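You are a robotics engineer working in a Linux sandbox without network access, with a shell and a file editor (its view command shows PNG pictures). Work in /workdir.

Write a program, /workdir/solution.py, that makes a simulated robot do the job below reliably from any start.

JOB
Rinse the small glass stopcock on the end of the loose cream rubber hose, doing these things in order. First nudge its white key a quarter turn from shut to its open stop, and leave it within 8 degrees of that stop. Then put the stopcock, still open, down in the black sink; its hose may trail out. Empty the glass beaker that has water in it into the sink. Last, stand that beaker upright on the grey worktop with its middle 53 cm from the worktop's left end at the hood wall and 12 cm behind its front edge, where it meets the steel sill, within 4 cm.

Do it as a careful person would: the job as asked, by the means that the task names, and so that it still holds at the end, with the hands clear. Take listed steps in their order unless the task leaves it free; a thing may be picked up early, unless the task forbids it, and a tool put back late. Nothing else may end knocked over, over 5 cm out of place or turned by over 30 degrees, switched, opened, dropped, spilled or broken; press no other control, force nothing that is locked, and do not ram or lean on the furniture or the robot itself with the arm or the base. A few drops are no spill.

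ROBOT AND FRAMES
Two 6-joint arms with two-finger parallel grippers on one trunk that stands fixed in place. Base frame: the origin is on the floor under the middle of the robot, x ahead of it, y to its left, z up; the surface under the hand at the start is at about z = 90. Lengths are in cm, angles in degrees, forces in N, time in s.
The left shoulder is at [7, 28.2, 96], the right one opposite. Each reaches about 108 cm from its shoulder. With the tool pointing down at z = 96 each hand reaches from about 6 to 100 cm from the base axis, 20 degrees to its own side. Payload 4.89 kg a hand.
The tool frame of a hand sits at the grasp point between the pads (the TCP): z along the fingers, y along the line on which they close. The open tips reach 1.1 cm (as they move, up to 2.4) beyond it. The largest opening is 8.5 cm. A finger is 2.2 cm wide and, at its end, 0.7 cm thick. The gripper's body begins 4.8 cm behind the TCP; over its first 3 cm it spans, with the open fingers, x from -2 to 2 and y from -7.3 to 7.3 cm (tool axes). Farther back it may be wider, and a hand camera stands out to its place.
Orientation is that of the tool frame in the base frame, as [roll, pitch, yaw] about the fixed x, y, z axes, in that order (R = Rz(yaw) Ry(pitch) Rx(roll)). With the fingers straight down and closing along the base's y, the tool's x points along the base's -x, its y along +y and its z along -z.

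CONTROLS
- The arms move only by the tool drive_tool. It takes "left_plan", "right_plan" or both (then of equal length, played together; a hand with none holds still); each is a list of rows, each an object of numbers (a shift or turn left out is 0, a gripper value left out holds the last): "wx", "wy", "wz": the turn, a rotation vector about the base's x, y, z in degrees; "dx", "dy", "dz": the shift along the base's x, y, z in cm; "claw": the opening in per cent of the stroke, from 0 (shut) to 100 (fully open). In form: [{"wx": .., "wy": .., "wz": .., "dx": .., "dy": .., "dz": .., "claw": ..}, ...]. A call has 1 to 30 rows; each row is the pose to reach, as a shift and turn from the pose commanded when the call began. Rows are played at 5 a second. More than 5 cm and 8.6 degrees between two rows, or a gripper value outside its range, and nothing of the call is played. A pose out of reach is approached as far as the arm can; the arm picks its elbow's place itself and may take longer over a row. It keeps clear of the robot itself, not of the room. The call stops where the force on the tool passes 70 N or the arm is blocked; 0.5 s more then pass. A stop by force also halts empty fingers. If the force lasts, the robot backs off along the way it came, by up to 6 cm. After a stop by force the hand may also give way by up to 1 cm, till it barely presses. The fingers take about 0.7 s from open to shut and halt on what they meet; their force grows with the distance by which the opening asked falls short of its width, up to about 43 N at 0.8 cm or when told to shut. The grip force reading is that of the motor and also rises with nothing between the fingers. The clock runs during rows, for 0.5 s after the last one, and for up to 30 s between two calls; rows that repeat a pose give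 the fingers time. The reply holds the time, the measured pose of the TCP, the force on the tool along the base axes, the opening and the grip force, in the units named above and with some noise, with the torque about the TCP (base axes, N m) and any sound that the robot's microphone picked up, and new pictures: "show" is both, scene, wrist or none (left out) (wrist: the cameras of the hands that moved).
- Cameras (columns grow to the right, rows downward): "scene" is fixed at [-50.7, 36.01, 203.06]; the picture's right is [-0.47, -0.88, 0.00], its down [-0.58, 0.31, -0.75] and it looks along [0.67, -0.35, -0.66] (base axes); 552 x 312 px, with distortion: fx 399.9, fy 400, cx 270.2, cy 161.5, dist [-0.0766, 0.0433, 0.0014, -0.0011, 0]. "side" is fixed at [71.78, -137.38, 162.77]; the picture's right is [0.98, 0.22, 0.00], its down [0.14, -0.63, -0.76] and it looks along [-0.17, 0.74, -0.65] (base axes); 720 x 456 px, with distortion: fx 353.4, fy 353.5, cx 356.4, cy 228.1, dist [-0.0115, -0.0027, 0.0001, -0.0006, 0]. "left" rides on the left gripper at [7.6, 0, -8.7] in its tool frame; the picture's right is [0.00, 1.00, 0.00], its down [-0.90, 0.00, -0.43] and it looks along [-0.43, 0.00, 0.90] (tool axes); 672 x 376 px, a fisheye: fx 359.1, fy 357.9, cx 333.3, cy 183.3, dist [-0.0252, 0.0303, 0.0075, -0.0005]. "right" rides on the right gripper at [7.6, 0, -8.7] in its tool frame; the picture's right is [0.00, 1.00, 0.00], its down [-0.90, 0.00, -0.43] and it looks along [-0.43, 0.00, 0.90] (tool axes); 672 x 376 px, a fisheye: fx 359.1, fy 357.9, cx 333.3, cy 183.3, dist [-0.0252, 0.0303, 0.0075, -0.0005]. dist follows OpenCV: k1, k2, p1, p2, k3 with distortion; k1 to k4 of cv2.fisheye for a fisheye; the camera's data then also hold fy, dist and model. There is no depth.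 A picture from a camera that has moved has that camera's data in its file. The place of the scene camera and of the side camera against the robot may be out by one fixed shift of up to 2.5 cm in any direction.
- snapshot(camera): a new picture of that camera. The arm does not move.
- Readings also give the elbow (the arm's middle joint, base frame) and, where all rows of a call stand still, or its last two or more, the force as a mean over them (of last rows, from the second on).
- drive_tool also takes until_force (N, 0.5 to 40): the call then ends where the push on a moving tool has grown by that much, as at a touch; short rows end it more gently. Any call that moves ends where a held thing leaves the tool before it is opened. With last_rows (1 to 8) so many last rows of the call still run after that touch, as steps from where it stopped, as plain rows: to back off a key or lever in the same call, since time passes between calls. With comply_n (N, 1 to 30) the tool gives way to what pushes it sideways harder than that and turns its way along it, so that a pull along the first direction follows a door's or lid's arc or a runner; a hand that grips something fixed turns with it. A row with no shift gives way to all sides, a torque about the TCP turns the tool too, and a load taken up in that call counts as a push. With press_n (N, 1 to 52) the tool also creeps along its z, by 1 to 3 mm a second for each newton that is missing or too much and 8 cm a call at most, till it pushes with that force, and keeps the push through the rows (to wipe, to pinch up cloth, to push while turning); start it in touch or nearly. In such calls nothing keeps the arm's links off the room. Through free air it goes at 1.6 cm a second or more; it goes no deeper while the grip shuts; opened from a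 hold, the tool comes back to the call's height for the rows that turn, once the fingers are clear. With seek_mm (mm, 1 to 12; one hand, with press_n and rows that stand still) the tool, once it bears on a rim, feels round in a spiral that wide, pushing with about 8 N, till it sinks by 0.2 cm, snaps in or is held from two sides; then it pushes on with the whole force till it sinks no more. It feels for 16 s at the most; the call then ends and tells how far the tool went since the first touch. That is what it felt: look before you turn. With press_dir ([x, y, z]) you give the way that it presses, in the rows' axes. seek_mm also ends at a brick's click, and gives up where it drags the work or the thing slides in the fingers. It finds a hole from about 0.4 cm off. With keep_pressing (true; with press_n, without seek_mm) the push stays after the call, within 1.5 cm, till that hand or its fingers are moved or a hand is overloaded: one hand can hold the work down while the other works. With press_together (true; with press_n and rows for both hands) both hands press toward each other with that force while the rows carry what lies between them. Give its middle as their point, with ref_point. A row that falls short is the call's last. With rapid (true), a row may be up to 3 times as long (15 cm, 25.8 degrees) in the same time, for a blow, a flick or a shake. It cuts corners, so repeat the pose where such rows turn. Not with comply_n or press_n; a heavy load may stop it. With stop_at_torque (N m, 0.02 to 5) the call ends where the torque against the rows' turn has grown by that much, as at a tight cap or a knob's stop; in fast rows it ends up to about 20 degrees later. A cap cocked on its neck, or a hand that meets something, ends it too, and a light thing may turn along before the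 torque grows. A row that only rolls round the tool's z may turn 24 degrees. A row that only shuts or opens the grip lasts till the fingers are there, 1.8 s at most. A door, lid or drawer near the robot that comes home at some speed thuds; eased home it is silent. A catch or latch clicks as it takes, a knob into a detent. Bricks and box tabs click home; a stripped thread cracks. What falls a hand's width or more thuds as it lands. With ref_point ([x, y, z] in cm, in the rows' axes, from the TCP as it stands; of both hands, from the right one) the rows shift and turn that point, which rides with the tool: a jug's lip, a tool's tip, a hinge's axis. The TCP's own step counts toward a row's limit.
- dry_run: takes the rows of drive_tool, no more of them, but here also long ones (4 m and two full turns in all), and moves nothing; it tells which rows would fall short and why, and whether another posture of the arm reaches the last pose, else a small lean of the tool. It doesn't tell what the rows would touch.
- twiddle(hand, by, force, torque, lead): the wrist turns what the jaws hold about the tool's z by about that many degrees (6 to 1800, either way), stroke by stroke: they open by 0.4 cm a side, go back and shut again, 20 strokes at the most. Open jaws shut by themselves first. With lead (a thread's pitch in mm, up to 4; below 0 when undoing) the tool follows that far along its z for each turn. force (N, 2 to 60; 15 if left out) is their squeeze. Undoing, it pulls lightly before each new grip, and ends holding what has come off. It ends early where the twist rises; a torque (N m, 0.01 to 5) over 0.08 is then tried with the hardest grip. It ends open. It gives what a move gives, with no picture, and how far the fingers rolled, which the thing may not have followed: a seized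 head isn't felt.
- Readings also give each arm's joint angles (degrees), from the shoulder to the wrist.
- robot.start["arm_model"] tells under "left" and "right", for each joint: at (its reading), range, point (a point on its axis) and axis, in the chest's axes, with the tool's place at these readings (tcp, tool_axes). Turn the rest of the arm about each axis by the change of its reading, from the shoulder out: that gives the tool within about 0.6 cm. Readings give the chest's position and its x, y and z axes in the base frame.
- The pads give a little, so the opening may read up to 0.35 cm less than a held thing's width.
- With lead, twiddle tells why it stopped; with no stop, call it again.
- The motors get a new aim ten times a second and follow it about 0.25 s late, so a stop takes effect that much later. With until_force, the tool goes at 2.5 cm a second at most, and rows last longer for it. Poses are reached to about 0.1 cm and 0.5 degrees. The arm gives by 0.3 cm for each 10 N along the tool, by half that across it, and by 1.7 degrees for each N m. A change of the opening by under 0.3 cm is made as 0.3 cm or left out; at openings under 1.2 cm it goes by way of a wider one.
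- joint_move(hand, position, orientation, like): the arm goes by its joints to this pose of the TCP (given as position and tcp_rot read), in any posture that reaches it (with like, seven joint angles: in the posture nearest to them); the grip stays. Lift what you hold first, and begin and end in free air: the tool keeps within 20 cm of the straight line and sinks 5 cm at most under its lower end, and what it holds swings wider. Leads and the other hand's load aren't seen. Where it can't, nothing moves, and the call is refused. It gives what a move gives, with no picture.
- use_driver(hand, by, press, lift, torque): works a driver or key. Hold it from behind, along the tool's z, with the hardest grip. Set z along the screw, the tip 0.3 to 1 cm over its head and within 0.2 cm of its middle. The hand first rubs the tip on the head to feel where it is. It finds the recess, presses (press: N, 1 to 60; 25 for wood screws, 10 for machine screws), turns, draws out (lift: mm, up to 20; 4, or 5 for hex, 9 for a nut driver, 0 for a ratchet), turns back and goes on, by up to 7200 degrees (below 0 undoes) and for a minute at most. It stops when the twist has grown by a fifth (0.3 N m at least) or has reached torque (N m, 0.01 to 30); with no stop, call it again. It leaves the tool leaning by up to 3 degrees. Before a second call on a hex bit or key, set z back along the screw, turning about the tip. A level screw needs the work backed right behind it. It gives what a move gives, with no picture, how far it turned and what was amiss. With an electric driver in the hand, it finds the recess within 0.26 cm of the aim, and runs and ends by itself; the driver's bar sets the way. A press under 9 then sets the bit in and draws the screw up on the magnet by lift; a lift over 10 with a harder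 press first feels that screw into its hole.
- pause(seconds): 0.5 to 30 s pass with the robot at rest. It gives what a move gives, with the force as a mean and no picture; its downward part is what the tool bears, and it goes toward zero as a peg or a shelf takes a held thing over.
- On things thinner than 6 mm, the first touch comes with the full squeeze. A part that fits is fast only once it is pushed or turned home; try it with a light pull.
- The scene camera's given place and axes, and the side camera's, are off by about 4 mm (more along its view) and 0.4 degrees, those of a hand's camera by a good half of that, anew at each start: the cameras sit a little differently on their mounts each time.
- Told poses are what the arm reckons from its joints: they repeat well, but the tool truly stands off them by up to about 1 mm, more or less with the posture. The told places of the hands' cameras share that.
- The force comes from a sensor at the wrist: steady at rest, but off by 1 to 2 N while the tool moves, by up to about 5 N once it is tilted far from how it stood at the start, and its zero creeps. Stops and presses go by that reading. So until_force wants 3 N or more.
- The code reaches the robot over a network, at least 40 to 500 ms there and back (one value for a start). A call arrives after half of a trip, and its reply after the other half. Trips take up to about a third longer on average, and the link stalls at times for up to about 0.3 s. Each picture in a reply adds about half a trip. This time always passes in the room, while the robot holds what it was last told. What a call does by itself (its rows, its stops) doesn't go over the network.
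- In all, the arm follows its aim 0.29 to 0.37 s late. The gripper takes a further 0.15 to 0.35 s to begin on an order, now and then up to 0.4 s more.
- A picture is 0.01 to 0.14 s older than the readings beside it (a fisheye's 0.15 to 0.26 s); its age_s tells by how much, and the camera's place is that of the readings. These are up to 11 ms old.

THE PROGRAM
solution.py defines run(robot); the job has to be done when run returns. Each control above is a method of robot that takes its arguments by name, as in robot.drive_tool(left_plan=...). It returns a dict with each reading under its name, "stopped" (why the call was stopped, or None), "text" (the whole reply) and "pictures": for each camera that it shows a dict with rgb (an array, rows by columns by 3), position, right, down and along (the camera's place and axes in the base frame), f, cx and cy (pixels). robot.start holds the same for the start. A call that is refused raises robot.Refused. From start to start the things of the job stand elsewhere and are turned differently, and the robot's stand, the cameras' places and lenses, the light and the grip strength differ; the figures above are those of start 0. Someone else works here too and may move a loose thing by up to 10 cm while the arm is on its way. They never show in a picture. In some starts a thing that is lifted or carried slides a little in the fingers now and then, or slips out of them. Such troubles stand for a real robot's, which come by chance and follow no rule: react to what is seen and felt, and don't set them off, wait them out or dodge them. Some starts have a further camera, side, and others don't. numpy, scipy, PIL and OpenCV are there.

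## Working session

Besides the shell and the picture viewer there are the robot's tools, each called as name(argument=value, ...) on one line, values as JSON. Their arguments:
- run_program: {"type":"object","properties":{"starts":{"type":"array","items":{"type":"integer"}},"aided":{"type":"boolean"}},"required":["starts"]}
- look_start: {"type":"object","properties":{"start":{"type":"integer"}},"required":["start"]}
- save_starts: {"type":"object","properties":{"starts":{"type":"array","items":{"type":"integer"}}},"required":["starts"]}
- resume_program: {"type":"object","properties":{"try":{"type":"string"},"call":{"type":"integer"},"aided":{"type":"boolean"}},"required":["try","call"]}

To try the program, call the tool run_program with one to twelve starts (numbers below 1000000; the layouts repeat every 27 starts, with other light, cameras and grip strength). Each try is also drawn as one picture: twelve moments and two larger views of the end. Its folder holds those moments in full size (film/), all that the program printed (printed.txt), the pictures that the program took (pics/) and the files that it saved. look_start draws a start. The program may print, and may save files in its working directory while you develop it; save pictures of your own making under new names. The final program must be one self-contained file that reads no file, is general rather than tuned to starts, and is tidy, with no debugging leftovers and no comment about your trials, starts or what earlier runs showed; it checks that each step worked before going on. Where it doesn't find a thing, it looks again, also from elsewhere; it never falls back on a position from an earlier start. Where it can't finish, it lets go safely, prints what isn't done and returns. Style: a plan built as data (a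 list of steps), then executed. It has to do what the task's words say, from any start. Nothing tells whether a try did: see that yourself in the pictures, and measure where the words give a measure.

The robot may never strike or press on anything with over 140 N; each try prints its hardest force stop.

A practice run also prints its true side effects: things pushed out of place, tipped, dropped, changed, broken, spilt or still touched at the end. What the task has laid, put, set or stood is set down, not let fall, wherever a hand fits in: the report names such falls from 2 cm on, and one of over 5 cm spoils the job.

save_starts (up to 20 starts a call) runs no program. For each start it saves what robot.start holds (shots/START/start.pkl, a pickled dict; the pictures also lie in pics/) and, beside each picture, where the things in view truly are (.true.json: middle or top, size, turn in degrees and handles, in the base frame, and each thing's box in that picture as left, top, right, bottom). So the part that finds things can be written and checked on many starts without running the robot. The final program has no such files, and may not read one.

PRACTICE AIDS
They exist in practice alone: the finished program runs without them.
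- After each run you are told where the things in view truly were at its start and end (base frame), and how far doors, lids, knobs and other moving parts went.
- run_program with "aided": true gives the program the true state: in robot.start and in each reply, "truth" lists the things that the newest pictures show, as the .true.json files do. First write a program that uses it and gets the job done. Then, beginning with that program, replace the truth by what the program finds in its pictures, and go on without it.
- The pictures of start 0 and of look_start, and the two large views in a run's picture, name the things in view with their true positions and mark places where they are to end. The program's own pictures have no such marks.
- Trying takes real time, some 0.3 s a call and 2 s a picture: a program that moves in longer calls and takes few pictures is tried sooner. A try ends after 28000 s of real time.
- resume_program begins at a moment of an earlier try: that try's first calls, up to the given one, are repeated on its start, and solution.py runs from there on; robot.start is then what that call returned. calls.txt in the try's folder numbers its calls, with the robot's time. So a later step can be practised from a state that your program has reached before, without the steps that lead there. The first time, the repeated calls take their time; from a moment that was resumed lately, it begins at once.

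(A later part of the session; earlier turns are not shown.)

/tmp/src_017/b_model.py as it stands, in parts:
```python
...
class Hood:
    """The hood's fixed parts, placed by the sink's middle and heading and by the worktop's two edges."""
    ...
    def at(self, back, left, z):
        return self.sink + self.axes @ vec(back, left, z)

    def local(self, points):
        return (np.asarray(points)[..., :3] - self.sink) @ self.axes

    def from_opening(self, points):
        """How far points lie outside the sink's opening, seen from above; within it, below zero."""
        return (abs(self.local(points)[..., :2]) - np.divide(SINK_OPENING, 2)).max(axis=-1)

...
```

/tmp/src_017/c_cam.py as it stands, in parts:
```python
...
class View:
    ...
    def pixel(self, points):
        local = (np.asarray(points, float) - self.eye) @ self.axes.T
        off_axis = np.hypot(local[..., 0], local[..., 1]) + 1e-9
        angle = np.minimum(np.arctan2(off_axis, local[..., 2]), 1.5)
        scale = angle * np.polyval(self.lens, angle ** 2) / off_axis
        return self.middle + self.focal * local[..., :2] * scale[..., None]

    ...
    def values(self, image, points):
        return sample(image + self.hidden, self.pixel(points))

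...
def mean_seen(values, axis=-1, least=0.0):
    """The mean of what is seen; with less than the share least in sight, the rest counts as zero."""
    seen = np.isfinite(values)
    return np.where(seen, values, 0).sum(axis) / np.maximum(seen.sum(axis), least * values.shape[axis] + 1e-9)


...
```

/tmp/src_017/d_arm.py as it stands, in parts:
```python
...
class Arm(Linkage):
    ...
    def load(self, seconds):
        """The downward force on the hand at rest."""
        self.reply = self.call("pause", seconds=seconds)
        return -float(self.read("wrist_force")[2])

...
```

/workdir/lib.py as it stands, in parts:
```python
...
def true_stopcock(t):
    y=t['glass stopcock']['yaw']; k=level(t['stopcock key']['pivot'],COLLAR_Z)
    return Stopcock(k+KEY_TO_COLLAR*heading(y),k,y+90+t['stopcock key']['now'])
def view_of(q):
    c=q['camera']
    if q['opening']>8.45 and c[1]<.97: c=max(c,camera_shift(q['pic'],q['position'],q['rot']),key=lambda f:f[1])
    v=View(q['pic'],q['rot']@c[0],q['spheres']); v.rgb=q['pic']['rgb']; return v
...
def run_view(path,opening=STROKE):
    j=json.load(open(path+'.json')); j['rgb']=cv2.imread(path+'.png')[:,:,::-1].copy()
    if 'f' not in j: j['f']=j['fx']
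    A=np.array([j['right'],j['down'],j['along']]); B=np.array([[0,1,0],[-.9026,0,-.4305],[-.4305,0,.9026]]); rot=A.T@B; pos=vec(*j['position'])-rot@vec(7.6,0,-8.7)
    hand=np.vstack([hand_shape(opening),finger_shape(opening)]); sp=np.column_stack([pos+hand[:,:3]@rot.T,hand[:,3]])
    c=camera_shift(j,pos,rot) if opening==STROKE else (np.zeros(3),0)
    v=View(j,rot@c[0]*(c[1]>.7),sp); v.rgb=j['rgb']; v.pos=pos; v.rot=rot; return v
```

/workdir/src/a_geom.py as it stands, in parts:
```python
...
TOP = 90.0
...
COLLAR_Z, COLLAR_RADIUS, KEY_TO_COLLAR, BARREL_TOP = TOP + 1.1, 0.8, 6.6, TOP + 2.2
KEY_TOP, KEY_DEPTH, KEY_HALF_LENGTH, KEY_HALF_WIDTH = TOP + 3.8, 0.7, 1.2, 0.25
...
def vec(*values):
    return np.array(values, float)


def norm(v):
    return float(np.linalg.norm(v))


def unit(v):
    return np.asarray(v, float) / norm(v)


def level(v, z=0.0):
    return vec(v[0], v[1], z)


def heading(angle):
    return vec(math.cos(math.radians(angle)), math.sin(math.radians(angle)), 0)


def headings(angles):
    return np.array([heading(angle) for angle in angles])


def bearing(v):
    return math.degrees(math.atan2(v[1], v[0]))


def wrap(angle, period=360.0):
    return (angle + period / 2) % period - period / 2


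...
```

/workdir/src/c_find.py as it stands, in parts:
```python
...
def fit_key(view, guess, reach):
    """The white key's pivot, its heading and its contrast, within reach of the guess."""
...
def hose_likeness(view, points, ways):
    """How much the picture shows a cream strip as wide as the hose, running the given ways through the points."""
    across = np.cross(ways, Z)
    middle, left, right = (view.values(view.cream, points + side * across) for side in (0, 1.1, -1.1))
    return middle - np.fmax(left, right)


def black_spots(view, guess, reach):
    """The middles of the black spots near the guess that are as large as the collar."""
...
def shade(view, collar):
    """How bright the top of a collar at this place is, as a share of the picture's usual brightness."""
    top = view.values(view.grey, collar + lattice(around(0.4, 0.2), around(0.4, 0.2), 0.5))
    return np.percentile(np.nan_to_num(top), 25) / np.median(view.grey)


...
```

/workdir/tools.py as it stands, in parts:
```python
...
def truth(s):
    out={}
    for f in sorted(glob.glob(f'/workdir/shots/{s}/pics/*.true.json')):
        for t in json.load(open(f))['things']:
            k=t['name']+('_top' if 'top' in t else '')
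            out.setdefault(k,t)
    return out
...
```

run_program(starts=[319,310,294,295,296,298,299,300,301])

```text
start 319: the program ran to its end; ended at 298 s after 130 calls; force stops 0; side effects: none; picture: runs/018_start319/film.png
truly, at the start (base frame, cm): stopcock key middle [47.2, -22.5, 93.0], turned to 0.0 degrees (shut 0.0, open 90.0); glass stopcock middle [43.8, -22.7, 91.1], turned -177.0 degrees; cup sink top [73.0, 33.0, 75.7], turned -90.0 degrees; tall beaker middle [54.9, 10.1, 95.6], turned -32.0 degrees; cup sink middle [73.0, 33.0, 80.7], turned -90.0 degrees; hood worktop front top [52.5, -55.0, 90.0], turned -90.0 degrees; tube cap middle [75.7, -2.2, 100.3], turned -90.0 degrees; evaporating basin middle [76.0, -18.0, 91.8], turned -90.0 degrees; tube cap middle [74.7, 2.1, 100.3], turned -90.0 degrees; assay tube middle [75.7, -2.2, 95.5], turned -90.0 degrees; medium beaker middle [73.0, -42.0, 94.8], turned -62.0 degrees; stirring rod middle [68.3, 0.0, 90.3], turned -94.0 degrees; assay tube middle [74.7, 2.1, 95.5], turned -90.0 degrees; small rack middle [77.0, -3.0, 92.6], turned -77.0 degrees; sponge middle [76.0, 15.5, 91.6]
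truly, at the end (base frame, cm): glass stopcock middle [74.6, 32.4, 78.9], turned 157.0 degrees; cup sink top [73.0, 33.0, 75.7], turned -90.0 degrees; tall beaker middle [51.9, -5.3, 95.6], turned -28.0 degrees; cup sink middle [73.0, 33.0, 80.7], turned -90.0 degrees; hood worktop front top [52.5, -55.0, 90.0], turned -90.0 degrees; tube cap middle [75.7, -2.2, 100.3], turned -90.0 degrees; tube cap middle [74.7, 2.1, 100.3], turned -90.0 degrees; hood light switch middle [30.2, 53.0, 130.1], turned to 11.0 degrees (shut -11.0, open 11.0); hood fan switch middle [30.2, 53.0, 115.1], turned to 11.0 degrees (shut -11.0, open 11.0); stirring rod middle [68.3, 0.0, 90.3], turned -94.0 degrees; spare hose middle [55.2, 42.7, 91.2]; assay tube middle [75.7, -2.2, 95.5], turned -90.0 degrees; evaporating basin middle [76.0, -18.0, 91.8], turned -90.0 degrees; assay tube middle [74.7, 2.1, 95.5], turned -90.0 degrees; sponge middle [76.0, 15.5, 91.6]; small rack middle [77.0, -3.0, 92.6], turned -77.0 degrees
truly, parts that move: stopcock key turns from 0 (shut) to 90 (open) degrees: 0 at the start, 0 to 90 on the way, 90 at the end; hood fan switch turns from -11 (shut) to 11 (open) degrees: 11 at the start, 11 to 11 on the way, 11 at the end; battery balance tare key slides from 0 (shut) to 2 (open) mm: -0 at the start, -0 to -0 on the way, -0 at the end; top drawer slides from 0 (shut) to 380 (open) mm: 0 at the start, 0 to 0 on the way, 0 at the end; water tap lever turns from 0 (shut) to 80 (open) degrees: 0 at the start, 0 to 0 on the way, 0 at the end; hood light switch turns from -11 (shut) to 11 (open) degrees: 11 at the start, 11 to 11 on the way, 11 at the end
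Could not yet nudge the key to its open stop: the stopcock is not where it was seen.
Could not yet nudge the key to its open stop: the stopcock is not where it was seen.
Could not yet nudge the key to its open stop: the stopcock is not where it was seen.
Could not yet nudge the key to its open stop: the stopcock is not where it was seen.
Could not yet nudge the key to its open stop: the stopcock is not where it was seen.
Could not yet nudge the key to its open stop: the stopcock is not where it was seen.
Done.

start 310: the program ran to its end; ended at 255 s after 111 calls; force stops 0; side effects: none; picture: runs/018_start310/film.png
truly, at the start (base frame, cm): stopcock key middle [54.1, -3.9, 93.0], turned to 0.0 degrees (shut 0.0, open 90.0); glass stopcock middle [57.4, -4.5, 91.1], turned -11.0 degrees; cup sink top [73.0, 38.0, 75.7], turned -90.0 degrees; tall beaker middle [57.5, 16.5, 95.6], turned -144.0 degrees; cup sink middle [73.0, 38.0, 80.7], turned -90.0 degrees; hood worktop front top [52.5, -50.0, 90.0], turned -90.0 degrees; tube cap middle [75.7, 2.8, 100.3], turned -90.0 degrees; tube cap middle [74.7, 7.1, 100.3], turned -90.0 degrees; stirring rod middle [68.3, 5.0, 90.3], turned -94.0 degrees; hood light switch middle [30.2, 58.0, 130.1], turned to 11.0 degrees (shut -11.0, open 11.0); assay tube middle [75.7, 2.8, 95.5], turned -90.0 degrees; assay tube middle [74.7, 7.1, 95.5], turned -90.0 degrees; spare hose middle [68.0, -24.9, 92.0]; evaporating basin middle [76.0, -13.0, 91.8], turned -90.0 degrees; small rack middle [77.0, 2.0, 92.6], turned -77.0 degrees; sponge middle [76.0, 20.5, 91.6]
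truly, at the end (base frame, cm): stopcock key middle [76.4, 44.8, 78.1], turned to 83.5 degrees (shut 0.0, open 90.0); glass stopcock middle [74.7, 41.8, 79.8], turned -119.0 degrees; cup sink top [73.0, 38.0, 75.7], turned -90.0 degrees; tall beaker middle [52.1, -0.4, 95.6], turned -144.0 degrees; cup sink middle [73.0, 38.0, 80.7], turned -90.0 degrees; hood worktop front top [52.5, -50.0, 90.0], turned -90.0 degrees; tube cap middle [74.7, 7.1, 100.3], turned -90.0 degrees; tube cap middle [75.7, 2.8, 100.3], turned -90.0 degrees; hood light switch middle [30.2, 58.0, 130.1], turned to 11.0 degrees (shut -11.0, open 11.0); hood fan switch middle [30.2, 58.0, 115.1], turned to 11.0 degrees (shut -11.0, open 11.0); stirring rod middle [68.3, 5.0, 90.3], turned -94.0 degrees; spare hose middle [55.1, 45.1, 90.4]; assay tube middle [75.7, 2.8, 95.5], turned -90.0 degrees; evaporating basin middle [76.0, -13.0, 91.8], turned -90.0 degrees; assay tube middle [74.7, 7.1, 95.5], turned -90.0 degrees; sponge middle [76.0, 20.5, 91.6]
truly, parts that move: stopcock key turns from 0 (shut) to 90 (open) degrees: 0 at the start, 0 to 83.5 on the way, 83.5 at the end; hood light switch turns from -11 (shut) to 11 (open) degrees: 11 at the start, 11 to 11 on the way, 11 at the end; hood fan switch turns from -11 (shut) to 11 (open) degrees: 11 at the start, 11 to 11 on the way, 11 at the end; battery balance tare key slides from 0 (shut) to 2 (open) mm: -0 at the start, -0 to -0 on the way, -0 at the end; water tap lever turns from 0 (shut) to 80 (open) degrees: 0 at the start, 0 to 0 on the way, 0 at the end
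Done.

start 294: the program ran to its end; ended at 219 s after 103 calls; force stops 0; side effects: none; picture: runs/018_start294/film.png
truly, at the start (base frame, cm): stopcock key middle [51.1, -9.0, 93.0], turned to 0.0 degrees (shut 0.0, open 90.0); glass stopcock middle [52.8, -11.9, 91.1], turned -61.0 degrees; cup sink top [73.0, 33.0, 75.7], turned -90.0 degrees; tall beaker middle [57.0, 8.6, 95.6], turned 142.0 degrees; cup sink middle [73.0, 33.0, 80.7], turned -90.0 degrees; hood worktop front top [52.5, -55.0, 90.0], turned -90.0 degrees; hood light switch middle [30.2, 53.0, 130.1], turned to 11.0 degrees (shut -11.0, open 11.0); tube cap middle [74.7, 2.1, 100.3], turned -90.0 degrees; sponge middle [76.0, 15.5, 91.6]; assay tube middle [74.7, 2.1, 95.5], turned -90.0 degrees; spare hose middle [58.5, -37.3, 91.2]; tube cap middle [75.7, -2.2, 100.3], turned -90.0 degrees; stirring rod middle [68.3, 0.0, 90.3], turned -94.0 degrees; assay tube middle [75.7, -2.2, 95.5], turned -90.0 degrees; evaporating basin middle [76.0, -18.0, 91.8], turned -90.0 degrees
truly, at the end (base frame, cm): glass stopcock middle [76.4, 32.7, 78.9], turned 164.0 degrees; cup sink top [73.0, 33.0, 75.7], turned -90.0 degrees; tall beaker middle [52.0, -5.1, 95.6], turned 143.0 degrees; cup sink middle [73.0, 33.0, 80.7], turned -90.0 degrees; hood worktop front top [52.5, -55.0, 90.0], turned -90.0 degrees; tube cap middle [75.7, -2.2, 100.3], turned -90.0 degrees; hood light switch middle [30.2, 53.0, 130.1], turned to 11.0 degrees (shut -11.0, open 11.0); tube cap middle [74.7, 2.1, 100.3], turned -90.0 degrees; hood fan switch middle [30.2, 53.0, 115.1], turned to 11.0 degrees (shut -11.0, open 11.0); stirring rod middle [68.3, 0.0, 90.3], turned -94.0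 degrees; assay tube middle [75.7, -2.2, 95.5], turned -90.0 degrees; spare hose middle [55.7, 42.0, 89.9]; evaporating basin middle [76.0, -18.0, 91.8], turned -90.0 degrees; assay tube middle [74.7, 2.1, 95.5], turned -90.0 degrees; sponge middle [76.0, 15.5, 91.6]; small rack middle [77.0, -3.0, 92.6], turned -77.0 degrees
truly, parts that move: stopcock key turns from 0 (shut) to 90 (open) degrees: 0 at the start, 0 to 90 on the way, 90 at the end; hood light switch turns from -11 (shut) to 11 (open) degrees: 11 at the start, 11 to 11 on the way, 11 at the end; hood fan switch turns from -11 (shut) to 11 (open) degrees: 11 at the start, 11 to 11 on the way, 11 at the end; battery balance tare key slides from 0 (shut) to 2 (open) mm: -0 at the start, -0 to -0 on the way, -0 at the end; water tap lever turns from 0 (shut) to 80 (open) degrees: 0 at the start, 0 to 0 on the way, 0 at the end
Done.

start 295: the program ran to its end; ended at 234 s after 102 calls; force stops 0; side effects: none; picture: runs/018_start295/film.png
truly, at the start (base frame, cm): stopcock key middle [39.3, -3.0, 93.0], turned to 0.0 degrees (shut 0.0, open 90.0); glass stopcock middle [41.2, -0.2, 91.1], turned 54.0 degrees; cup sink top [63.0, 43.0, 75.7], turned -90.0 degrees; tall beaker middle [44.0, 16.7, 95.6], turned 178.0 degrees; cup sink middle [63.0, 43.0, 80.7], turned -90.0 degrees; hood worktop front top [42.5, -45.0, 90.0], turned -90.0 degrees; spare hose middle [56.6, -8.7, 91.4]; tube cap middle [65.7, 7.8, 100.3], turned -90.0 degrees; assay tube middle [65.7, 7.8, 95.5], turned -90.0 degrees; evaporating basin middle [66.0, -8.0, 91.8], turned -90.0 degrees; hood fan switch middle [20.2, 63.0, 115.1], turned to 11.0 degrees (shut -11.0, open 11.0); assay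 tube middle [64.7, 12.1, 95.5], turned -90.0 degrees; stirring rod middle [58.3, 10.0, 90.3], turned -94.0 degrees; hood light switch middle [20.2, 63.0, 130.1], turned to 11.0 degrees (shut -11.0, open 11.0); small rack middle [67.0, 7.0, 92.6], turned -77.0 degrees; sponge middle [66.0, 25.5, 91.6]
truly, at the end (base frame, cm): stopcock key middle [64.1, 49.5, 78.3], turned to 90.0 degrees (shut 0.0, open 90.0); glass stopcock middle [62.4, 46.3, 77.2], turned -94.0 degrees; cup sink top [63.0, 43.0, 75.7], turned -90.0 degrees; tall beaker middle [42.3, 4.4, 95.6], turned 179.0 degrees; cup sink middle [63.0, 43.0, 80.7], turned -90.0 degrees; hood worktop front top [42.5, -45.0, 90.0], turned -90.0 degrees; tube cap middle [65.7, 7.8, 100.3], turned -90.0 degrees; tube cap middle [64.7, 12.1, 100.3], turned -90.0 degrees; spare hose middle [49.0, 44.9, 89.4]; hood light switch middle [20.2, 63.0, 130.1], turned to 11.0 degrees (shut -11.0, open 11.0); stirring rod middle [58.3, 10.0, 90.3], turned -94.0 degrees; hood fan switch middle [20.2, 63.0, 115.1], turned to 11.0 degrees (shut -11.0, open 11.0); assay tube middle [65.7, 7.8, 95.5], turned -90.0 degrees; evaporating basin middle [66.0, -8.0, 91.8], turned -90.0 degrees; assay tube middle [64.7, 12.1, 95.5], turned -90.0 degrees; sponge middle [66.0, 25.5, 91.6]
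truly, parts that move: stopcock key turns from 0 (shut) to 90 (open) degrees: 0 at the start, 0 to 90 on the way, 90 at the end; hood fan switch turns from -11 (shut) to 11 (open) degrees: 11 at the start, 11 to 11 on the way, 11 at the end; hood light switch turns from -11 (shut) to 11 (open) degrees: 11 at the start, 11 to 11 on the way, 11 at the end; battery balance tare key slides from 0 (shut) to 2 (open) mm: -0 at the start, -0 to -0 on the way, -0 at the end; water tap lever turns from 0 (shut) to 80 (open) degrees: 0 at the start, 0 to 0 on the way, 0 at the end
Done.

start 296: the program ran to its end; ended at 257 s after 102 calls; force stops 0; side effects: none; picture: runs/018_start296/film.png
truly, at the start (base frame, cm): stopcock key middle [45.1, -15.4, 93.0], turned to 0.0 degrees (shut 0.0, open 90.0); glass stopcock middle [46.1, -12.1, 91.1], turned 74.0 degrees; cup sink top [63.0, 43.0, 75.7], turned -90.0 degrees; tall beaker middle [52.4, 20.2, 95.6], turned -87.0 degrees; cup sink middle [63.0, 43.0, 80.7], turned -90.0 degrees; hood worktop front top [42.5, -45.0, 90.0], turned -90.0 degrees; sponge middle [66.0, 25.5, 91.6]; tube cap middle [64.7, 12.1, 100.3], turned -90.0 degrees; assay tube middle [64.7, 12.1, 95.5], turned -90.0 degrees; tube cap middle [65.7, 7.8, 100.3], turned -90.0 degrees; water tap lever middle [82.0, 40.6, 96.4], turned to 0.0 degrees (shut 0.0, open 80.0); waste beaker middle [80.0, 24.0, 96.3], turned -50.0 degrees; stirring rod middle [58.3, 10.0, 90.3], turned -94.0 degrees; spare hose middle [59.2, -16.3, 92.1]; assay tube middle [65.7, 7.8, 95.5], turned -90.0 degrees; evaporating basin middle [66.0, -8.0, 91.8], turned -90.0 degrees
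truly, at the end (base frame, cm): stopcock key middle [61.6, 50.0, 78.4], turned to 90.0 degrees (shut 0.0, open 90.0); glass stopcock middle [60.7, 46.5, 77.2], turned -81.0 degrees; cup sink top [63.0, 43.0, 75.7], turned -90.0 degrees; tall beaker middle [41.5, 4.4, 95.6], turned -85.0 degrees; cup sink middle [63.0, 43.0, 80.7], turned -90.0 degrees; hood worktop front top [42.5, -45.0, 90.0], turned -90.0 degrees; tube cap middle [65.7, 7.8, 100.3], turned -90.0 degrees; tube cap middle [64.7, 12.1, 100.3], turned -90.0 degrees; hood light switch middle [20.2, 63.0, 130.1], turned to 11.0 degrees (shut -11.0, open 11.0); hood fan switch middle [20.2, 63.0, 115.1], turned to 11.0 degrees (shut -11.0, open 11.0); stirring rod middle [58.3, 10.0, 90.3], turned -94.0 degrees; spare hose middle [50.2, 44.8, 88.8]; assay tube middle [65.7, 7.8, 95.5], turned -90.0 degrees; evaporating basin middle [66.0, -8.0, 91.8], turned -89.0 degrees; assay tube middle [64.7, 12.1, 95.5], turned -90.0 degrees; sponge middle [66.0, 25.5, 91.6]
truly, parts that move: stopcock key turns from 0 (shut) to 90 (open) degrees: 0 at the start, 0 to 90 on the way, 90 at the end; water tap lever turns from 0 (shut) to 80 (open) degrees: 0 at the start, 0 to 0 on the way, 0 at the end; battery balance tare key slides from 0 (shut) to 2 (open) mm: -0 at the start, -0 to -0 on the way, -0 at the end; hood light switch turns from -11 (shut) to 11 (open) degrees: 11 at the start, 11 to 11 on the way, 11 at the end; hood fan switch turns from -11 (shut) to 11 (open) degrees: 11 at the start, 11 to 11 on the way, 11 at the end
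Done.

start 298: the program ran to its end; ended at 205 s after 102 calls; force stops 0; side effects: none; picture: runs/018_start298/film.png
truly, at the start (base frame, cm): stopcock key middle [60.0, -11.3, 93.0], turned to 0.0 degrees (shut 0.0, open 90.0); glass stopcock middle [59.8, -7.9, 91.1], turned 93.0 degrees; cup sink top [73.0, 33.0, 75.7], turned -90.0 degrees; tall beaker middle [58.1, 11.3, 95.6], turned 69.0 degrees; cup sink middle [73.0, 33.0, 80.7], turned -90.0 degrees; hood worktop front top [52.5, -55.0, 90.0], turned -90.0 degrees; tube cap middle [75.7, -2.2, 100.3], turned -90.0 degrees; evaporating basin middle [76.0, -18.0, 91.8], turned -90.0 degrees; tube cap middle [74.7, 2.1, 100.3], turned -90.0 degrees; assay tube middle [75.7, -2.2, 95.5], turned -90.0 degrees; stirring rod middle [68.3, 0.0, 90.3], turned -94.0 degrees; assay tube middle [74.7, 2.1, 95.5], turned -90.0 degrees; spare hose middle [44.6, 7.0, 89.7]; small rack middle [77.0, -3.0, 92.6], turned -77.0 degrees; medium beaker middle [73.0, -42.0, 94.8], turned -62.0 degrees; weighing boat middle [87.0, -23.5, 90.5], turned -105.0 degrees
truly, at the end (base frame, cm): glass stopcock middle [78.0, 33.6, 77.0], turned 148.0 degrees; cup sink top [73.0, 33.0, 75.7], turned -90.0 degrees; tall beaker middle [52.1, -5.1, 95.6], turned 65.0 degrees; cup sink middle [73.0, 33.0, 80.7], turned -90.0 degrees; hood worktop front top [52.5, -55.0, 90.0], turned -90.0 degrees; tube cap middle [75.7, -2.2, 100.3], turned -90.0 degrees; tube cap middle [74.7, 2.1, 100.3], turned -90.0 degrees; hood light switch middle [30.2, 53.0, 130.1], turned to 11.0 degrees (shut -11.0, open 11.0); hood fan switch middle [30.2, 53.0, 115.1], turned to 11.0 degrees (shut -11.0, open 11.0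); stirring rod middle [68.3, 0.0, 90.3], turned -94.0 degrees; assay tube middle [75.7, -2.2, 95.5], turned -90.0 degrees; evaporating basin middle [76.0, -18.0, 91.8], turned -90.0 degrees; assay tube middle [74.7, 2.1, 95.5], turned -90.0 degrees; sponge middle [76.0, 15.5, 91.6]; spare hose middle [62.9, 28.3, 84.7]; small rack middle [77.0, -3.0, 92.6], turned -77.0 degrees
truly, parts that move: stopcock key turns from 0 (shut) to 90 (open) degrees: 0 at the start, 0 to 90 on the way, 90 at the end; hood fan switch turns from -11 (shut) to 11 (open) degrees: 11 at the start, 11 to 11 on the way, 11 at the end; battery balance tare key slides from 0 (shut) to 2 (open) mm: -0 at the start, -0 to -0 on the way, -0 at the end; water tap lever turns from 0 (shut) to 80 (open) degrees: 0 at the start, 0 to 0 on the way, 0 at the end; hood light switch turns from -11 (shut) to 11 (open) degrees: 11 at the start, 11 to 11 on the way, 11 at the end
Done.

start 299: the program ran to its end; ended at 160 s after 77 calls; force stops 0; side effects: none; picture: runs/018_start299/film.png
truly, at the start (base frame, cm): stopcock key middle [46.5, -5.6, 93.0], turned to 0.0 degrees (shut 0.0, open 90.0); glass stopcock middle [43.2, -5.0, 91.1], turned 171.0 degrees; cup sink top [68.0, 38.0, 75.7], turned -90.0 degrees; tall beaker middle [52.3, 14.7, 95.6], turned -170.0 degrees; cup sink middle [68.0, 38.0, 80.7], turned -90.0 degrees; hood worktop front top [47.5, -50.0, 90.0], turned -90.0 degrees; tube cap middle [70.7, 2.8, 100.3], turned -90.0 degrees; assay tube middle [70.7, 2.8, 95.5], turned -90.0 degrees; stirring rod middle [63.3, 5.0, 90.3], turned -94.0 degrees; evaporating basin middle [71.0, -13.0, 91.8], turned -90.0 degrees; assay tube middle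 [69.7, 7.1, 95.5], turned -90.0 degrees; sponge middle [71.0, 20.5, 91.6]; small rack middle [72.0, 2.0, 92.6], turned -77.0 degrees; spare hose middle [18.5, 2.6, 88.9]; medium beaker middle [68.0, -37.0, 94.8], turned -62.0 degrees
truly, at the end (base frame, cm): stopcock key middle [74.5, 37.6, 78.7], turned to 90.0 degrees (shut 0.0, open 90.0); glass stopcock middle [70.7, 38.7, 78.8], turned 163.0 degrees; cup sink top [68.0, 38.0, 75.7], turned -90.0 degrees; tall beaker middle [52.3, 14.7, 95.6], turned -170.0 degrees; cup sink middle [68.0, 38.0, 80.7], turned -90.0 degrees; hood worktop front top [47.5, -50.0, 90.0], turned -90.0 degrees; spare hose middle [50.5, 47.6, 91.2]; sponge middle [71.0, 20.5, 91.6]; tube cap middle [69.7, 7.1, 100.3], turned -90.0 degrees; teaspoon middle [63.5, -49.5, 90.7], turned -84.0 degrees; medium beaker middle [68.0, -37.0, 94.8], turned -62.0 degrees; assay tube middle [69.7, 7.1, 95.5], turned -90.0 degrees; battery balance tare key middle [70.0, -61.0, 93.6], slid to -0.0 (shut 0.0, open 0.2); tube cap middle [70.7, 2.8, 100.3], turned -90.0 degrees; stirring rod middle [63.3, 5.0, 90.3], turned -94.0 degrees; small beaker middle [65.0, -69.0, 93.6], turned -125.0 degrees
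truly, parts that move: stopcock key turns from 0 (shut) to 90 (open) degrees: 0 at the start, 0 to 90 on the way, 90 at the end; hood fan switch turns from -11 (shut) to 11 (open) degrees: 11 at the start, 11 to 11 on the way, 11 at the end; battery balance tare key slides from 0 (shut) to 2 (open) mm: -0 at the start, -0 to -0 on the way, -0 at the end; mixer cup slides from 0 (shut) to 4 (open) mm: -0 at the start, -0 to -0 on the way, -0 at the end; water tap lever turns from 0 (shut) to 80 (open) degrees: 0 at the start, 0 to 0 on the way, 0 at the end
Could not yet put the stopcock down in the sink: it did not stay there.
Could not yet put the stopcock down in the sink: there is no way to lay the stopcock in the sink.
Could not yet put the stopcock down in the sink: there is no way to lay the stopcock in the sink.
Could not yet put the stopcock down in the sink: there is no way to lay the stopcock in the sink.
Could not yet put the stopcock down in the sink: there is no way to lay the stopcock in the sink.
Could not yet put the stopcock down in the sink: there is no way to lay the stopcock in the sink.
Could not yet put the stopcock down in the sink: there is no way to lay the stopcock in the sink.
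Not done: put the stopcock down in the sink; empty the beaker into the sink; stand the beaker at its place.

start 300: the program ran to its end; ended at 239 s after 105 calls; force stops 0; side effects: none; picture: runs/018_start300/film.png
truly, at the start (base frame, cm): stopcock key middle [40.8, -16.8, 93.0], turned to 0.0 degrees (shut 0.0, open 90.0); glass stopcock middle [43.5, -18.8, 91.1], turned -37.0 degrees; cup sink top [73.0, 38.0, 75.7], turned -90.0 degrees; tall beaker middle [59.0, 16.9, 95.6], turned 84.0 degrees; cup sink middle [73.0, 38.0, 80.7], turned -90.0 degrees; hood worktop front top [52.5, -50.0, 90.0], turned -90.0 degrees; tube cap middle [75.7, 2.8, 100.3], turned -90.0 degrees; evaporating basin middle [76.0, -13.0, 91.8], turned -90.0 degrees; tube cap middle [74.7, 7.1, 100.3], turned -90.0 degrees; assay tube middle [75.7, 2.8, 95.5], turned -90.0 degrees; stirring rod middle [68.3, 5.0, 90.3], turned -94.0 degrees; assay tube middle [74.7, 7.1, 95.5], turned -90.0 degrees; hood fan switch middle [30.2, 58.0, 115.1], turned to 11.0 degrees (shut -11.0, open 11.0); small rack middle [77.0, 2.0, 92.6], turned -77.0 degrees; spare hose middle [56.8, -40.8, 92.1]; hood light switch middle [30.2, 58.0, 130.1], turned to 11.0 degrees (shut -11.0, open 11.0)
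truly, at the end (base frame, cm): stopcock key middle [79.8, 37.8, 78.5], turned to 90.0 degrees (shut 0.0, open 90.0); glass stopcock middle [75.9, 38.0, 79.2], turned 178.0 degrees; cup sink top [73.0, 38.0, 75.7], turned -90.0 degrees; tall beaker middle [52.3, -0.4, 95.6], turned 85.0 degrees; cup sink middle [73.0, 38.0, 80.7], turned -90.0 degrees; hood worktop front top [52.5, -50.0, 90.0], turned -90.0 degrees; tube cap middle [75.7, 2.8, 100.3], turned -90.0 degrees; tube cap middle [74.7, 7.1, 100.3], turned -90.0 degrees; hood light switch middle [30.2, 58.0, 130.1], turned to 11.0 degrees (shut -11.0, open 11.0); hood fan switch middle [30.2, 58.0, 115.1], turned to 11.0 degrees (shut -11.0, open 11.0); stirring rod middle [68.3, 5.0, 90.3], turned -94.0 degrees; spare hose middle [55.5, 47.1, 91.1]; assay tube middle [75.7, 2.8, 95.5], turned -90.0 degrees; evaporating basin middle [76.0, -13.0, 91.8], turned -90.0 degrees; assay tube middle [74.7, 7.1, 95.5], turned -90.0 degrees; sponge middle [76.0, 20.5, 91.6]
truly, parts that move: stopcock key turns from 0 (shut) to 90 (open) degrees: 0 at the start, 0 to 90 on the way, 90 at the end; hood fan switch turns from -11 (shut) to 11 (open) degrees: 11 at the start, 11 to 11 on the way, 11 at the end; hood light switch turns from -11 (shut) to 11 (open) degrees: 11 at the start, 11 to 11 on the way, 11 at the end; top drawer slides from 0 (shut) to 380 (open) mm: 0 at the start, 0 to 0 on the way, 0 at the end; battery balance tare key slides from 0 (shut) to 2 (open) mm: -0 at the start, -0 to -0 on the way, -0 at the end; water tap lever turns from 0 (shut) to 80 (open) degrees: 0 at the start, 0 to 0 on the way, 0 at the end
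Done.

start 301: the program ran to its end; ended at 228 s after 103 calls; force stops 0; side effects: none; picture: runs/018_start301/film.png
truly, at the start (base frame, cm): stopcock key middle [39.9, -3.8, 93.0], turned to 0.0 degrees (shut 0.0, open 90.0); glass stopcock middle [43.0, -2.5, 91.1], turned 22.0 degrees; cup sink top [63.0, 38.0, 75.7], turned -90.0 degrees; tall beaker middle [43.6, 13.5, 95.6], turned 123.0 degrees; cup sink middle [63.0, 38.0, 80.7], turned -90.0 degrees; hood worktop front top [42.5, -50.0, 90.0], turned -90.0 degrees; tube cap middle [65.7, 2.8, 100.3], turned -90.0 degrees; tube cap middle [64.7, 7.1, 100.3], turned -90.0 degrees; assay tube middle [65.7, 2.8, 95.5], turned -90.0 degrees; spare hose middle [58.1, -15.4, 91.7]; assay tube middle [64.7, 7.1, 95.5], turned -90.0 degrees; stirring rod middle [58.3, 5.0, 90.3], turned -94.0 degrees; hood fan switch middle [20.2, 58.0, 115.1], turned to 11.0 degrees (shut -11.0, open 11.0); evaporating basin middle [66.0, -13.0, 91.8], turned -90.0 degrees; hood light switch middle [20.2, 58.0, 130.1], turned to 11.0 degrees (shut -11.0, open 11.0); small rack middle [67.0, 2.0, 92.6], turned -77.0 degrees
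truly, at the end (base frame, cm): glass stopcock middle [62.2, 42.1, 78.8], turned -113.0 degrees; tall beaker middle [41.7, -0.7, 95.6], turned 135.0 degrees; cup sink middle [63.0, 38.0, 80.7], turned -90.0 degrees; hood worktop front top [42.5, -50.0, 90.0], turned -90.0 degrees; tube cap middle [65.7, 2.8, 100.3], turned -90.0 degrees; spare hose middle [44.3, 39.9, 90.0]; tube cap middle [64.7, 7.1, 100.3], turned -90.0 degrees; stirring rod middle [58.3, 5.0, 90.3], turned -94.0 degrees; hood light switch middle [20.2, 58.0, 130.1], turned to 11.0 degrees (shut -11.0, open 11.0); assay tube middle [65.7, 2.8, 95.5], turned -90.0 degrees; evaporating basin middle [66.0, -13.0, 91.8], turned -90.0 degrees; assay tube middle [64.7, 7.1, 95.5], turned -90.0 degrees; sponge middle [66.0, 20.5, 91.6]; small rack middle [67.0, 2.0, 92.6], turned -77.0 degrees; medium beaker middle [63.0, -37.0, 94.8], turned -62.0 degrees
truly, parts that move: stopcock key turns from 0 (shut) to 90 (open) degrees: 0 at the start, 0 to 90 on the way, 90 at the end; hood fan switch turns from -11 (shut) to 11 (open) degrees: 11 at the start, 11 to 11 on the way, 11 at the end; hood light switch turns from -11 (shut) to 11 (open) degrees: 11 at the start, 11 to 11 on the way, 11 at the end; battery balance tare key slides from 0 (shut) to 2 (open) mm: -0 at the start, -0 to -0 on the way, -0 at the end; water tap lever turns from 0 (shut) to 80 (open) degrees: 0 at the start, 0 to 0 on the way, 0 at the end
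Done.
```

```bash
cd /workdir; ls runs/018_start299/pics runs/018_start319/pics runs/018_start310/pics | tr '\n' ' '; python - <<'E'
from lib import *
ways=headings(np.arange(0,360,6))
def cands(v,h,guess,reach):
    for c in black_spots(v,guess,reach):
        if(not -h.to_edge-4<h.local(c)[0]<2 or h.from_opening(c)<2): continue
        hose = mean_seen(hose_likeness(v, c - np.linspace(1.5, 2.5, 5)[:, None, None] * ways, ways), axis=0, least=0.5)
        a=ways[np.argmax(hose)]; k=fit_key(v,c+KEY_TO_COLLAR*a,2.5); mis=norm(k[0]-c)-6.6; sh=shade(v,c)
        m=.27+1.5*min(hose.max(),.13)-.8*sh+.3*min(k[2],.2)-.2*abs(mis)
        print('   ',c.round(1),'px',v.pixel(c).round(),'hose %.3f dir %d con %.2f mis %.2f shade %.2f merit %.3f'%(hose.max(),bearing(a),k[2],mis,sh,m))
t=truth(299%27); h=Hood(vec(*t['cup sink_top']['top']),0,33,15)
for f in sorted(glob.glob('runs/018_start299/pics/*.png'))[-2:]:
    v=run_view(f[:-4]); print(f,v.pos.round()); cands(v,h,h.at(-10,-5,TOP),24)
cv2.imwrite('v/a.png',cv2.resize(v.rgb[:,:,::-1],None,fx=1.5,fy=1.5))
t=truth(22); h=Hood(vec(*t['cup sink_top']['top']),0,33,15); T=true_stopcock(t); print(T.collar)
ims=[]
for f in sorted(glob.glob('runs/018_start319/pics/*.png'))[5:24]:
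    v=run_view(f[:-4]); print(f,v.pos.round()); cands(v,h,T.key,14)
E
```

```text
runs/018_start299/pics: 000_left.json 000_left.png 000_right.json 000_right.png 000_scene.json 000_scene.png 000_side.json 000_side.png 003_left.json 003_left.png 007_right.json 007_right.png 010_left.json 010_left.png 015_right.json 015_right.png 019_right.json 019_right.png 027_left.json 027_left.png 038_left.json 038_left.png 050_left.json 050_left.png 059_right.json 059_right.png 066_left.json 066_left.png 070_left.json 070_left.png 100_left.json 100_left.png  runs/018_start310/pics: 000_left.json 000_left.png 000_right.json 000_right.png 000_scene.json 000_scene.png 000_side.json 000_side.png 003_left.json 003_left.png 007_right.json 007_right.png 011_left.json 011_left.png 016_left.json 016_left.png 020_left.json 020_left.png 027_right.json 027_right.png 039_right.json 039_right.png 051_right.json 051_right.png 059_left.json 059_left.png 063_left.json 063_left.png 066_left.json 066_left.png 095_left.json 095_left.png 100_left.json 100_left.png 103_right.json 103_right.png 107_right.json 107_right.png 110_right.json 110_right.png 137_right.json 137_right.png 140_left.json 140_left.png  runs/018_start319/pics: 000_left.json 000_left.png 000_right.json 000_right.png 000_scene.json 000_scene.png 000_side.json 000_side.png 003_left.json 003_left.png 007_right.json 007_right.png 011_left.json 011_left.png 017_left.json 017_left.png 021_left.json 021_left.png 025_left.json 025_left.png 029_left.json 029_left.png 033_left.json 033_left.png 037_left.json 037_left.png 041_left.json 041_left.png 044_left.json 044_left.png 048_left.json 048_left.png 056_right.json 056_right.png 068_right.json 068_right.png 077_left.json 077_left.png 080_left.json 080_left.png 085_left.json 085_left.png 089_left.json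 089_left.png 116_left.json 116_left.png 121_left.json 121_left.png 124_right.json 124_right.png 128_right.json 128_right.png 131_right.json 131_right.png 157_right.json 157_right.png 159_left.json 159_left.png runs/018_start299/pics/070_left.png [40. -5. 98.]
runs/018_start299/pics/100_left.png [ 54.  31. 112.]
    [49.7  9.8 91.1] px [109.  79.] hose 0.056 dir 114 con 0.36 mis -2.09 shade 0.44 merit -0.360
    [50.5 51.6 91.1] px [553.  91.] hose 0.073 dir 84 con 0.02 mis -1.42 shade 0.49 merit -0.295
    [54.7 16.6 91.1] px [177. 126.] hose 0.049 dir -59 con 0.40 mis -0.92 shade 0.54 merit -0.212
    [57.5 13.3 91.1] px [151. 155.] hose 0.045 dir 66 con 0.03 mis -0.39 shade 0.47 merit -0.109
    [69.5 24.8 91.1] px [274. 262.] hose 0.168 dir 29 con 0.41 mis 0.33 shade 0.33 merit 0.197
[ 40.60904507 -22.84541731  91.1       ]
runs/018_start319/pics/007_right.png [ 44. -19. 123.]
    [ 40.7 -22.8  91.1] px [298.  58.] hose 0.054 dir 6 con 0.18 mis -0.10 shade 0.29 merit 0.154
runs/018_start319/pics/011_left.png [ 51.  17. 126.]
    [ 40.6 -23.1  91.1] px [57. 39.] hose 0.037 dir -54 con 0.04 mis 1.52 shade 0.31 merit -0.212
runs/018_start319/pics/017_left.png [ 46. -23. 107.]
    [ 39.6 -22.6  91.1] px [342.  48.] hose 0.065 dir -78 con 0.13 mis -0.27 shade 0.33 merit 0.090
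    [ 40.7 -22.9  91.1] px [335.  63.] hose 0.078 dir -54 con 0.01 mis -2.05 shade 0.23 merit -0.203
runs/018_start319/pics/021_left.png [ 39. -27. 107.]
    [ 40.7 -22.9  91.1] px [346.  70.] hose 0.051 dir 6 con 0.26 mis -0.15 shade 0.39 merit 0.068
runs/018_start319/pics/025_left.png [ 46. -23. 107.]
    [ 39.6 -22.5  91.1] px [344.  48.] hose 0.068 dir -72 con 0.13 mis -0.24 shade 0.34 merit 0.093
    [ 40.7 -22.9  91.1] px [336.  64.] hose 0.078 dir -54 con 0.01 mis -2.26 shade 0.22 merit -0.234
runs/018_start319/pics/029_left.png [ 39. -28. 107.]
    [ 40.6 -23.   91.1] px [346.  59.] hose 0.054 dir 12 con 0.27 mis -0.05 shade 0.42 merit 0.064
runs/018_start319/pics/033_left.png [ 46. -23. 107.]
    [ 39.6 -22.5  91.1] px [344.  48.] hose 0.069 dir -78 con 0.13 mis -0.19 shade 0.33 merit 0.107
    [ 40.7 -22.9  91.1] px [336.  64.] hose 0.075 dir -54 con 0.01 mis -1.93 shade 0.21 merit -0.170
runs/018_start319/pics/037_left.png [ 39. -28. 107.]
    [ 40.7 -22.9  91.1] px [346.  68.] hose 0.055 dir 6 con 0.27 mis -0.15 shade 0.39 merit 0.070
runs/018_start319/pics/041_left.png [ 46. -23. 107.]
    [ 38.3 -22.3  91.1] px [351.  30.] hose 0.066 dir 18 con 0.11 mis 2.16 shade 0.35 merit -0.312
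    [ 40.7 -22.9  91.1] px [337.  64.] hose 0.069 dir -54 con 0.01 mis -1.97 shade 0.20 merit -0.177
runs/018_start319/pics/044_left.png [ 43. -18. 107.]
    [ 37.8 -12.9  91.1] px [420.  72.] hose 0.020 dir -96 con 0.27 mis -2.01 shade 0.55 merit -0.481
    [ 40.6 -22.7  91.1] px [273.  91.] hose 0.045 dir 18 con 0.26 mis -0.10 shade 0.22 merit 0.205
runs/018_start319/pics/048_left.png [ 39. -23.  98.]
    [ 41.5 -23.1  91.1] px [327. 158.] hose 0.149 dir 18 con 0.35 mis -2.18 shade 0.22 merit -0.086
runs/018_start319/pics/056_right.png [ 47. -24. 101.]
    [ 36.2 -29.8  91.1] px [330. 286.] hose 0.043 dir -120 con 0.33 mis -1.36 shade 0.08 merit 0.056
    [ 40.  -29.4  91.1] px [357. 258.] hose 0.037 dir 6 con 0.21 mis -2.31 shade 0.23 merit -0.262
    [ 40.8 -28.7  91.1] px [357. 247.] hose 0.031 dir 12 con 0.14 mis -2.48 shade 0.19 merit -0.292
runs/018_start319/pics/068_right.png [ 47. -23. 101.]
    [ 36.2 -29.6  91.1] px [330. 286.] hose 0.046 dir -114 con 0.17 mis 0.39 shade 0.08 merit 0.244
    [ 40.  -29.2  91.1] px [357. 257.] hose 0.037 dir 0 con 0.18 mis -2.21 shade 0.23 merit -0.247
    [ 39.2 -36.2  91.1] px [422. 302.] hose 0.015 dir 126 con 0.48 mis 0.50 shade 0.35 merit -0.030
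    [ 40.8 -28.5  91.1] px [357. 246.] hose 0.039 dir 12 con 0.13 mis -2.48 shade 0.20 merit -0.286
runs/018_start319/pics/077_left.png [ 46. -23. 107.]
    [ 38.2 -22.   91.1] px [352.  29.] hose 0.076 dir 18 con 0.05 mis 0.91 shade 0.35 merit -0.065
    [ 40.7 -22.8  91.1] px [338.  65.] hose 0.072 dir -54 con 0.01 mis -1.80 shade 0.20 merit -0.138
runs/018_start319/pics/080_left.png [ 43. -18. 107.]
    [ 37.8 -12.7  91.1] px [423.  71.] hose 0.016 dir -96 con 0.27 mis -2.78 shade 0.55 merit -0.641
    [ 40.6 -22.6  91.1] px [275.  95.] hose 0.049 dir 12 con 0.31 mis -0.10 shade 0.21 merit 0.216
runs/018_start319/pics/085_left.png [ 42. -23. 107.]
    [ 40.6 -22.7  91.1] px [333. 148.] hose 0.084 dir 12 con 0.30 mis -0.02 shade 0.17 merit 0.312
runs/018_start319/pics/089_left.png [ 41. -23.  98.]
    [ 40.5 -22.7  91.1] px [349. 192.] hose 0.055 dir 18 con 0.32 mis -0.02 shade 0.24 merit 0.218
runs/018_start319/pics/116_left.png [ 59.  26. 112.]
runs/018_start319/pics/121_left.png [ 49.  19. 124.]
```

View /workdir/v/a.png

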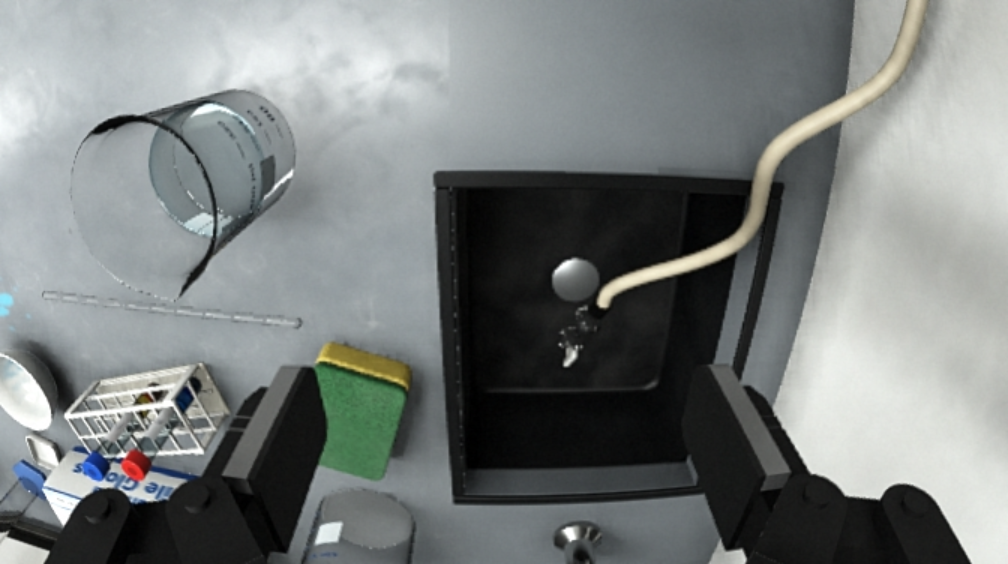

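```bash
cd /workdir; python - <<'E'
from lib import *
a=[cv2.imread(f'runs/018_start319/pics/{n}.png')[0:200,230:450] for n in('017_left','021_left','077_left')]
cv2.imwrite('v/a.png',cv2.resize(np.hstack(a),None,fx=2,fy=2,interpolation=cv2.INTER_CUBIC))
E
```

```text
(no output)
```

View /workdir/v/a.png

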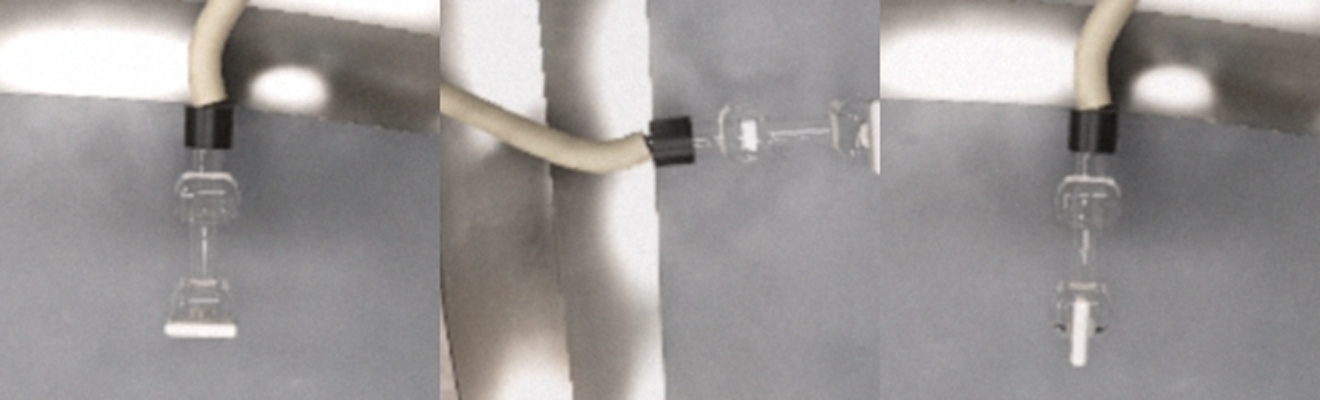

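```bash
cd /workdir; cat > feat.py <<'E'
from lib import *
import multiprocessing as mp, os
ways=headings(np.arange(0,360,6))
def cands(v,h,guess,reach,T,tag):
    rows=[]; med=np.median(v.grey)
    for c in black_spots(v,guess,reach):
        near=T is not None and norm(c-T.collar)<1.0
        if not near and(not -h.to_edge-4<h.local(c)[0]<2 or h.from_opening(c)<2): continue
        hose=mean_seen(hose_likeness(v,c-np.linspace(1.5,2.5,5)[:,None,None]*ways,ways),axis=0,least=.5)
        tops=np.flatnonzero((hose==ndimage.maximum_filter(hose,7,mode='wrap'))&(hose>.01))
        for rank,i in enumerate(sorted(tops,key=lambda i:-hose[i])[:3]):
            a=ways[i]; key,ang,con=fit_key(v,c+KEY_TO_COLLAR*a,2.5); mis=norm(key-c)-6.6
            true=near and norm(key-T.key)<1.0
            if not true and (abs(mis)>1 or con<.04): continue
            al=unit(key-c); ac=np.cross(Z,al)
            side=level(c,TOP)+np.arange(2,7.1,.5)[:,None,None]*al+np.array([-2.5,-2,-1.5,1.5,2,2.5])[:,None]*ac
            body=c+np.arange(1.5,5.6,.25)[:,None,None]*al+np.array([-.5,0,.5])[:,None]*ac
            sl=v.values(v.light,side); bl=v.values(v.light,body)
            sw=v.values(v.warmth,side); bw=v.values(v.warmth,body); sa=v.values(v.aqua,side)
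            kp=level(key,KEY_TOP-.2)+np.linspace(-.8,.8,7)[:,None]*heading(ang)
            kl=np.nanmedian(v.values(v.light,kp)); kw=np.nanmedian(v.values(v.warmth,kp))
            both=np.r_[sl.ravel(),bl.ravel()]
            rows.append(dict(tag=tag,true=true,near=near,rank=rank,c=c,px=v.pixel(c),hose=hose[i],con=con,mis=abs(mis),shade=shade(v,c),dist=norm(v.eye-c),
              sstd=np.nanstd(sl),bstd=np.nanstd(both),dark=np.nanpercentile(both,10)-np.log(med+30),white=kl-np.log(med+30),white2=kl-np.nanmedian(sl),
              col=np.nanstd(np.r_[sw.ravel(),bw.ravel()]),kw=abs(kw-np.nanmedian(sw)),seen=np.isfinite(sl).mean(),bend=abs(wrap(bearing(al)-bearing(a)))))
    return rows
def job(a):
  import warnings; warnings.simplefilter('ignore')
  if a[0]=='snap':
        f=a[1]; q=pickle.load(open(f,'rb')); k=q['known']
        if 'stopcock key' not in k or not q['hood']: return []
        T=true_stopcock(k) if 'check_sink' not in f else None
        if T and k['glass stopcock']['tilt']>20: return []
        return cands(view_of(q),Hood(*q['hood']),q['position'],14 if q['position'][2]<110 else 40,T,f[5:])
  f,s=a[1:]; t=truth(s%27); T=true_stopcock(t); v=run_view(f[:-4])
  if v.pos[2]<105 or v.rot[2,2]>-.99: return []
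  return cands(v,Hood(vec(*t['cup sink_top']['top']),0,33,15),v.pos,16 if v.pos[2]<110 else 40,T,f[5:])
jobs=[]
for run in sorted(glob.glob('runs/0[0-9][0-9]_start*')):
    n=int(run[5:8]); s=int(run.split('start')[1])
    if 9<=n<15: jobs+=[('snap',f) for f in sorted(glob.glob(run+'/snap_*.pkl')) if 'seek_' in f or 'check_sink' in f or 'close_look' in f]
    elif n>=15: jobs+=[('pic',f,s) for f in sorted(glob.glob(run+'/pics/*.png')) if not os.path.basename(f).startswith('000')]
with mp.Pool(2) as P: rows=sum(P.map(job,jobs,4),[])
pickle.dump(rows,open('/tmp/feat.pkl','wb')); print(len(jobs),len(rows))
E
time python - < feat.py
```

```text
1105 748
real	3m16.078s
user	6m5.015s
sys	0m21.016s
```

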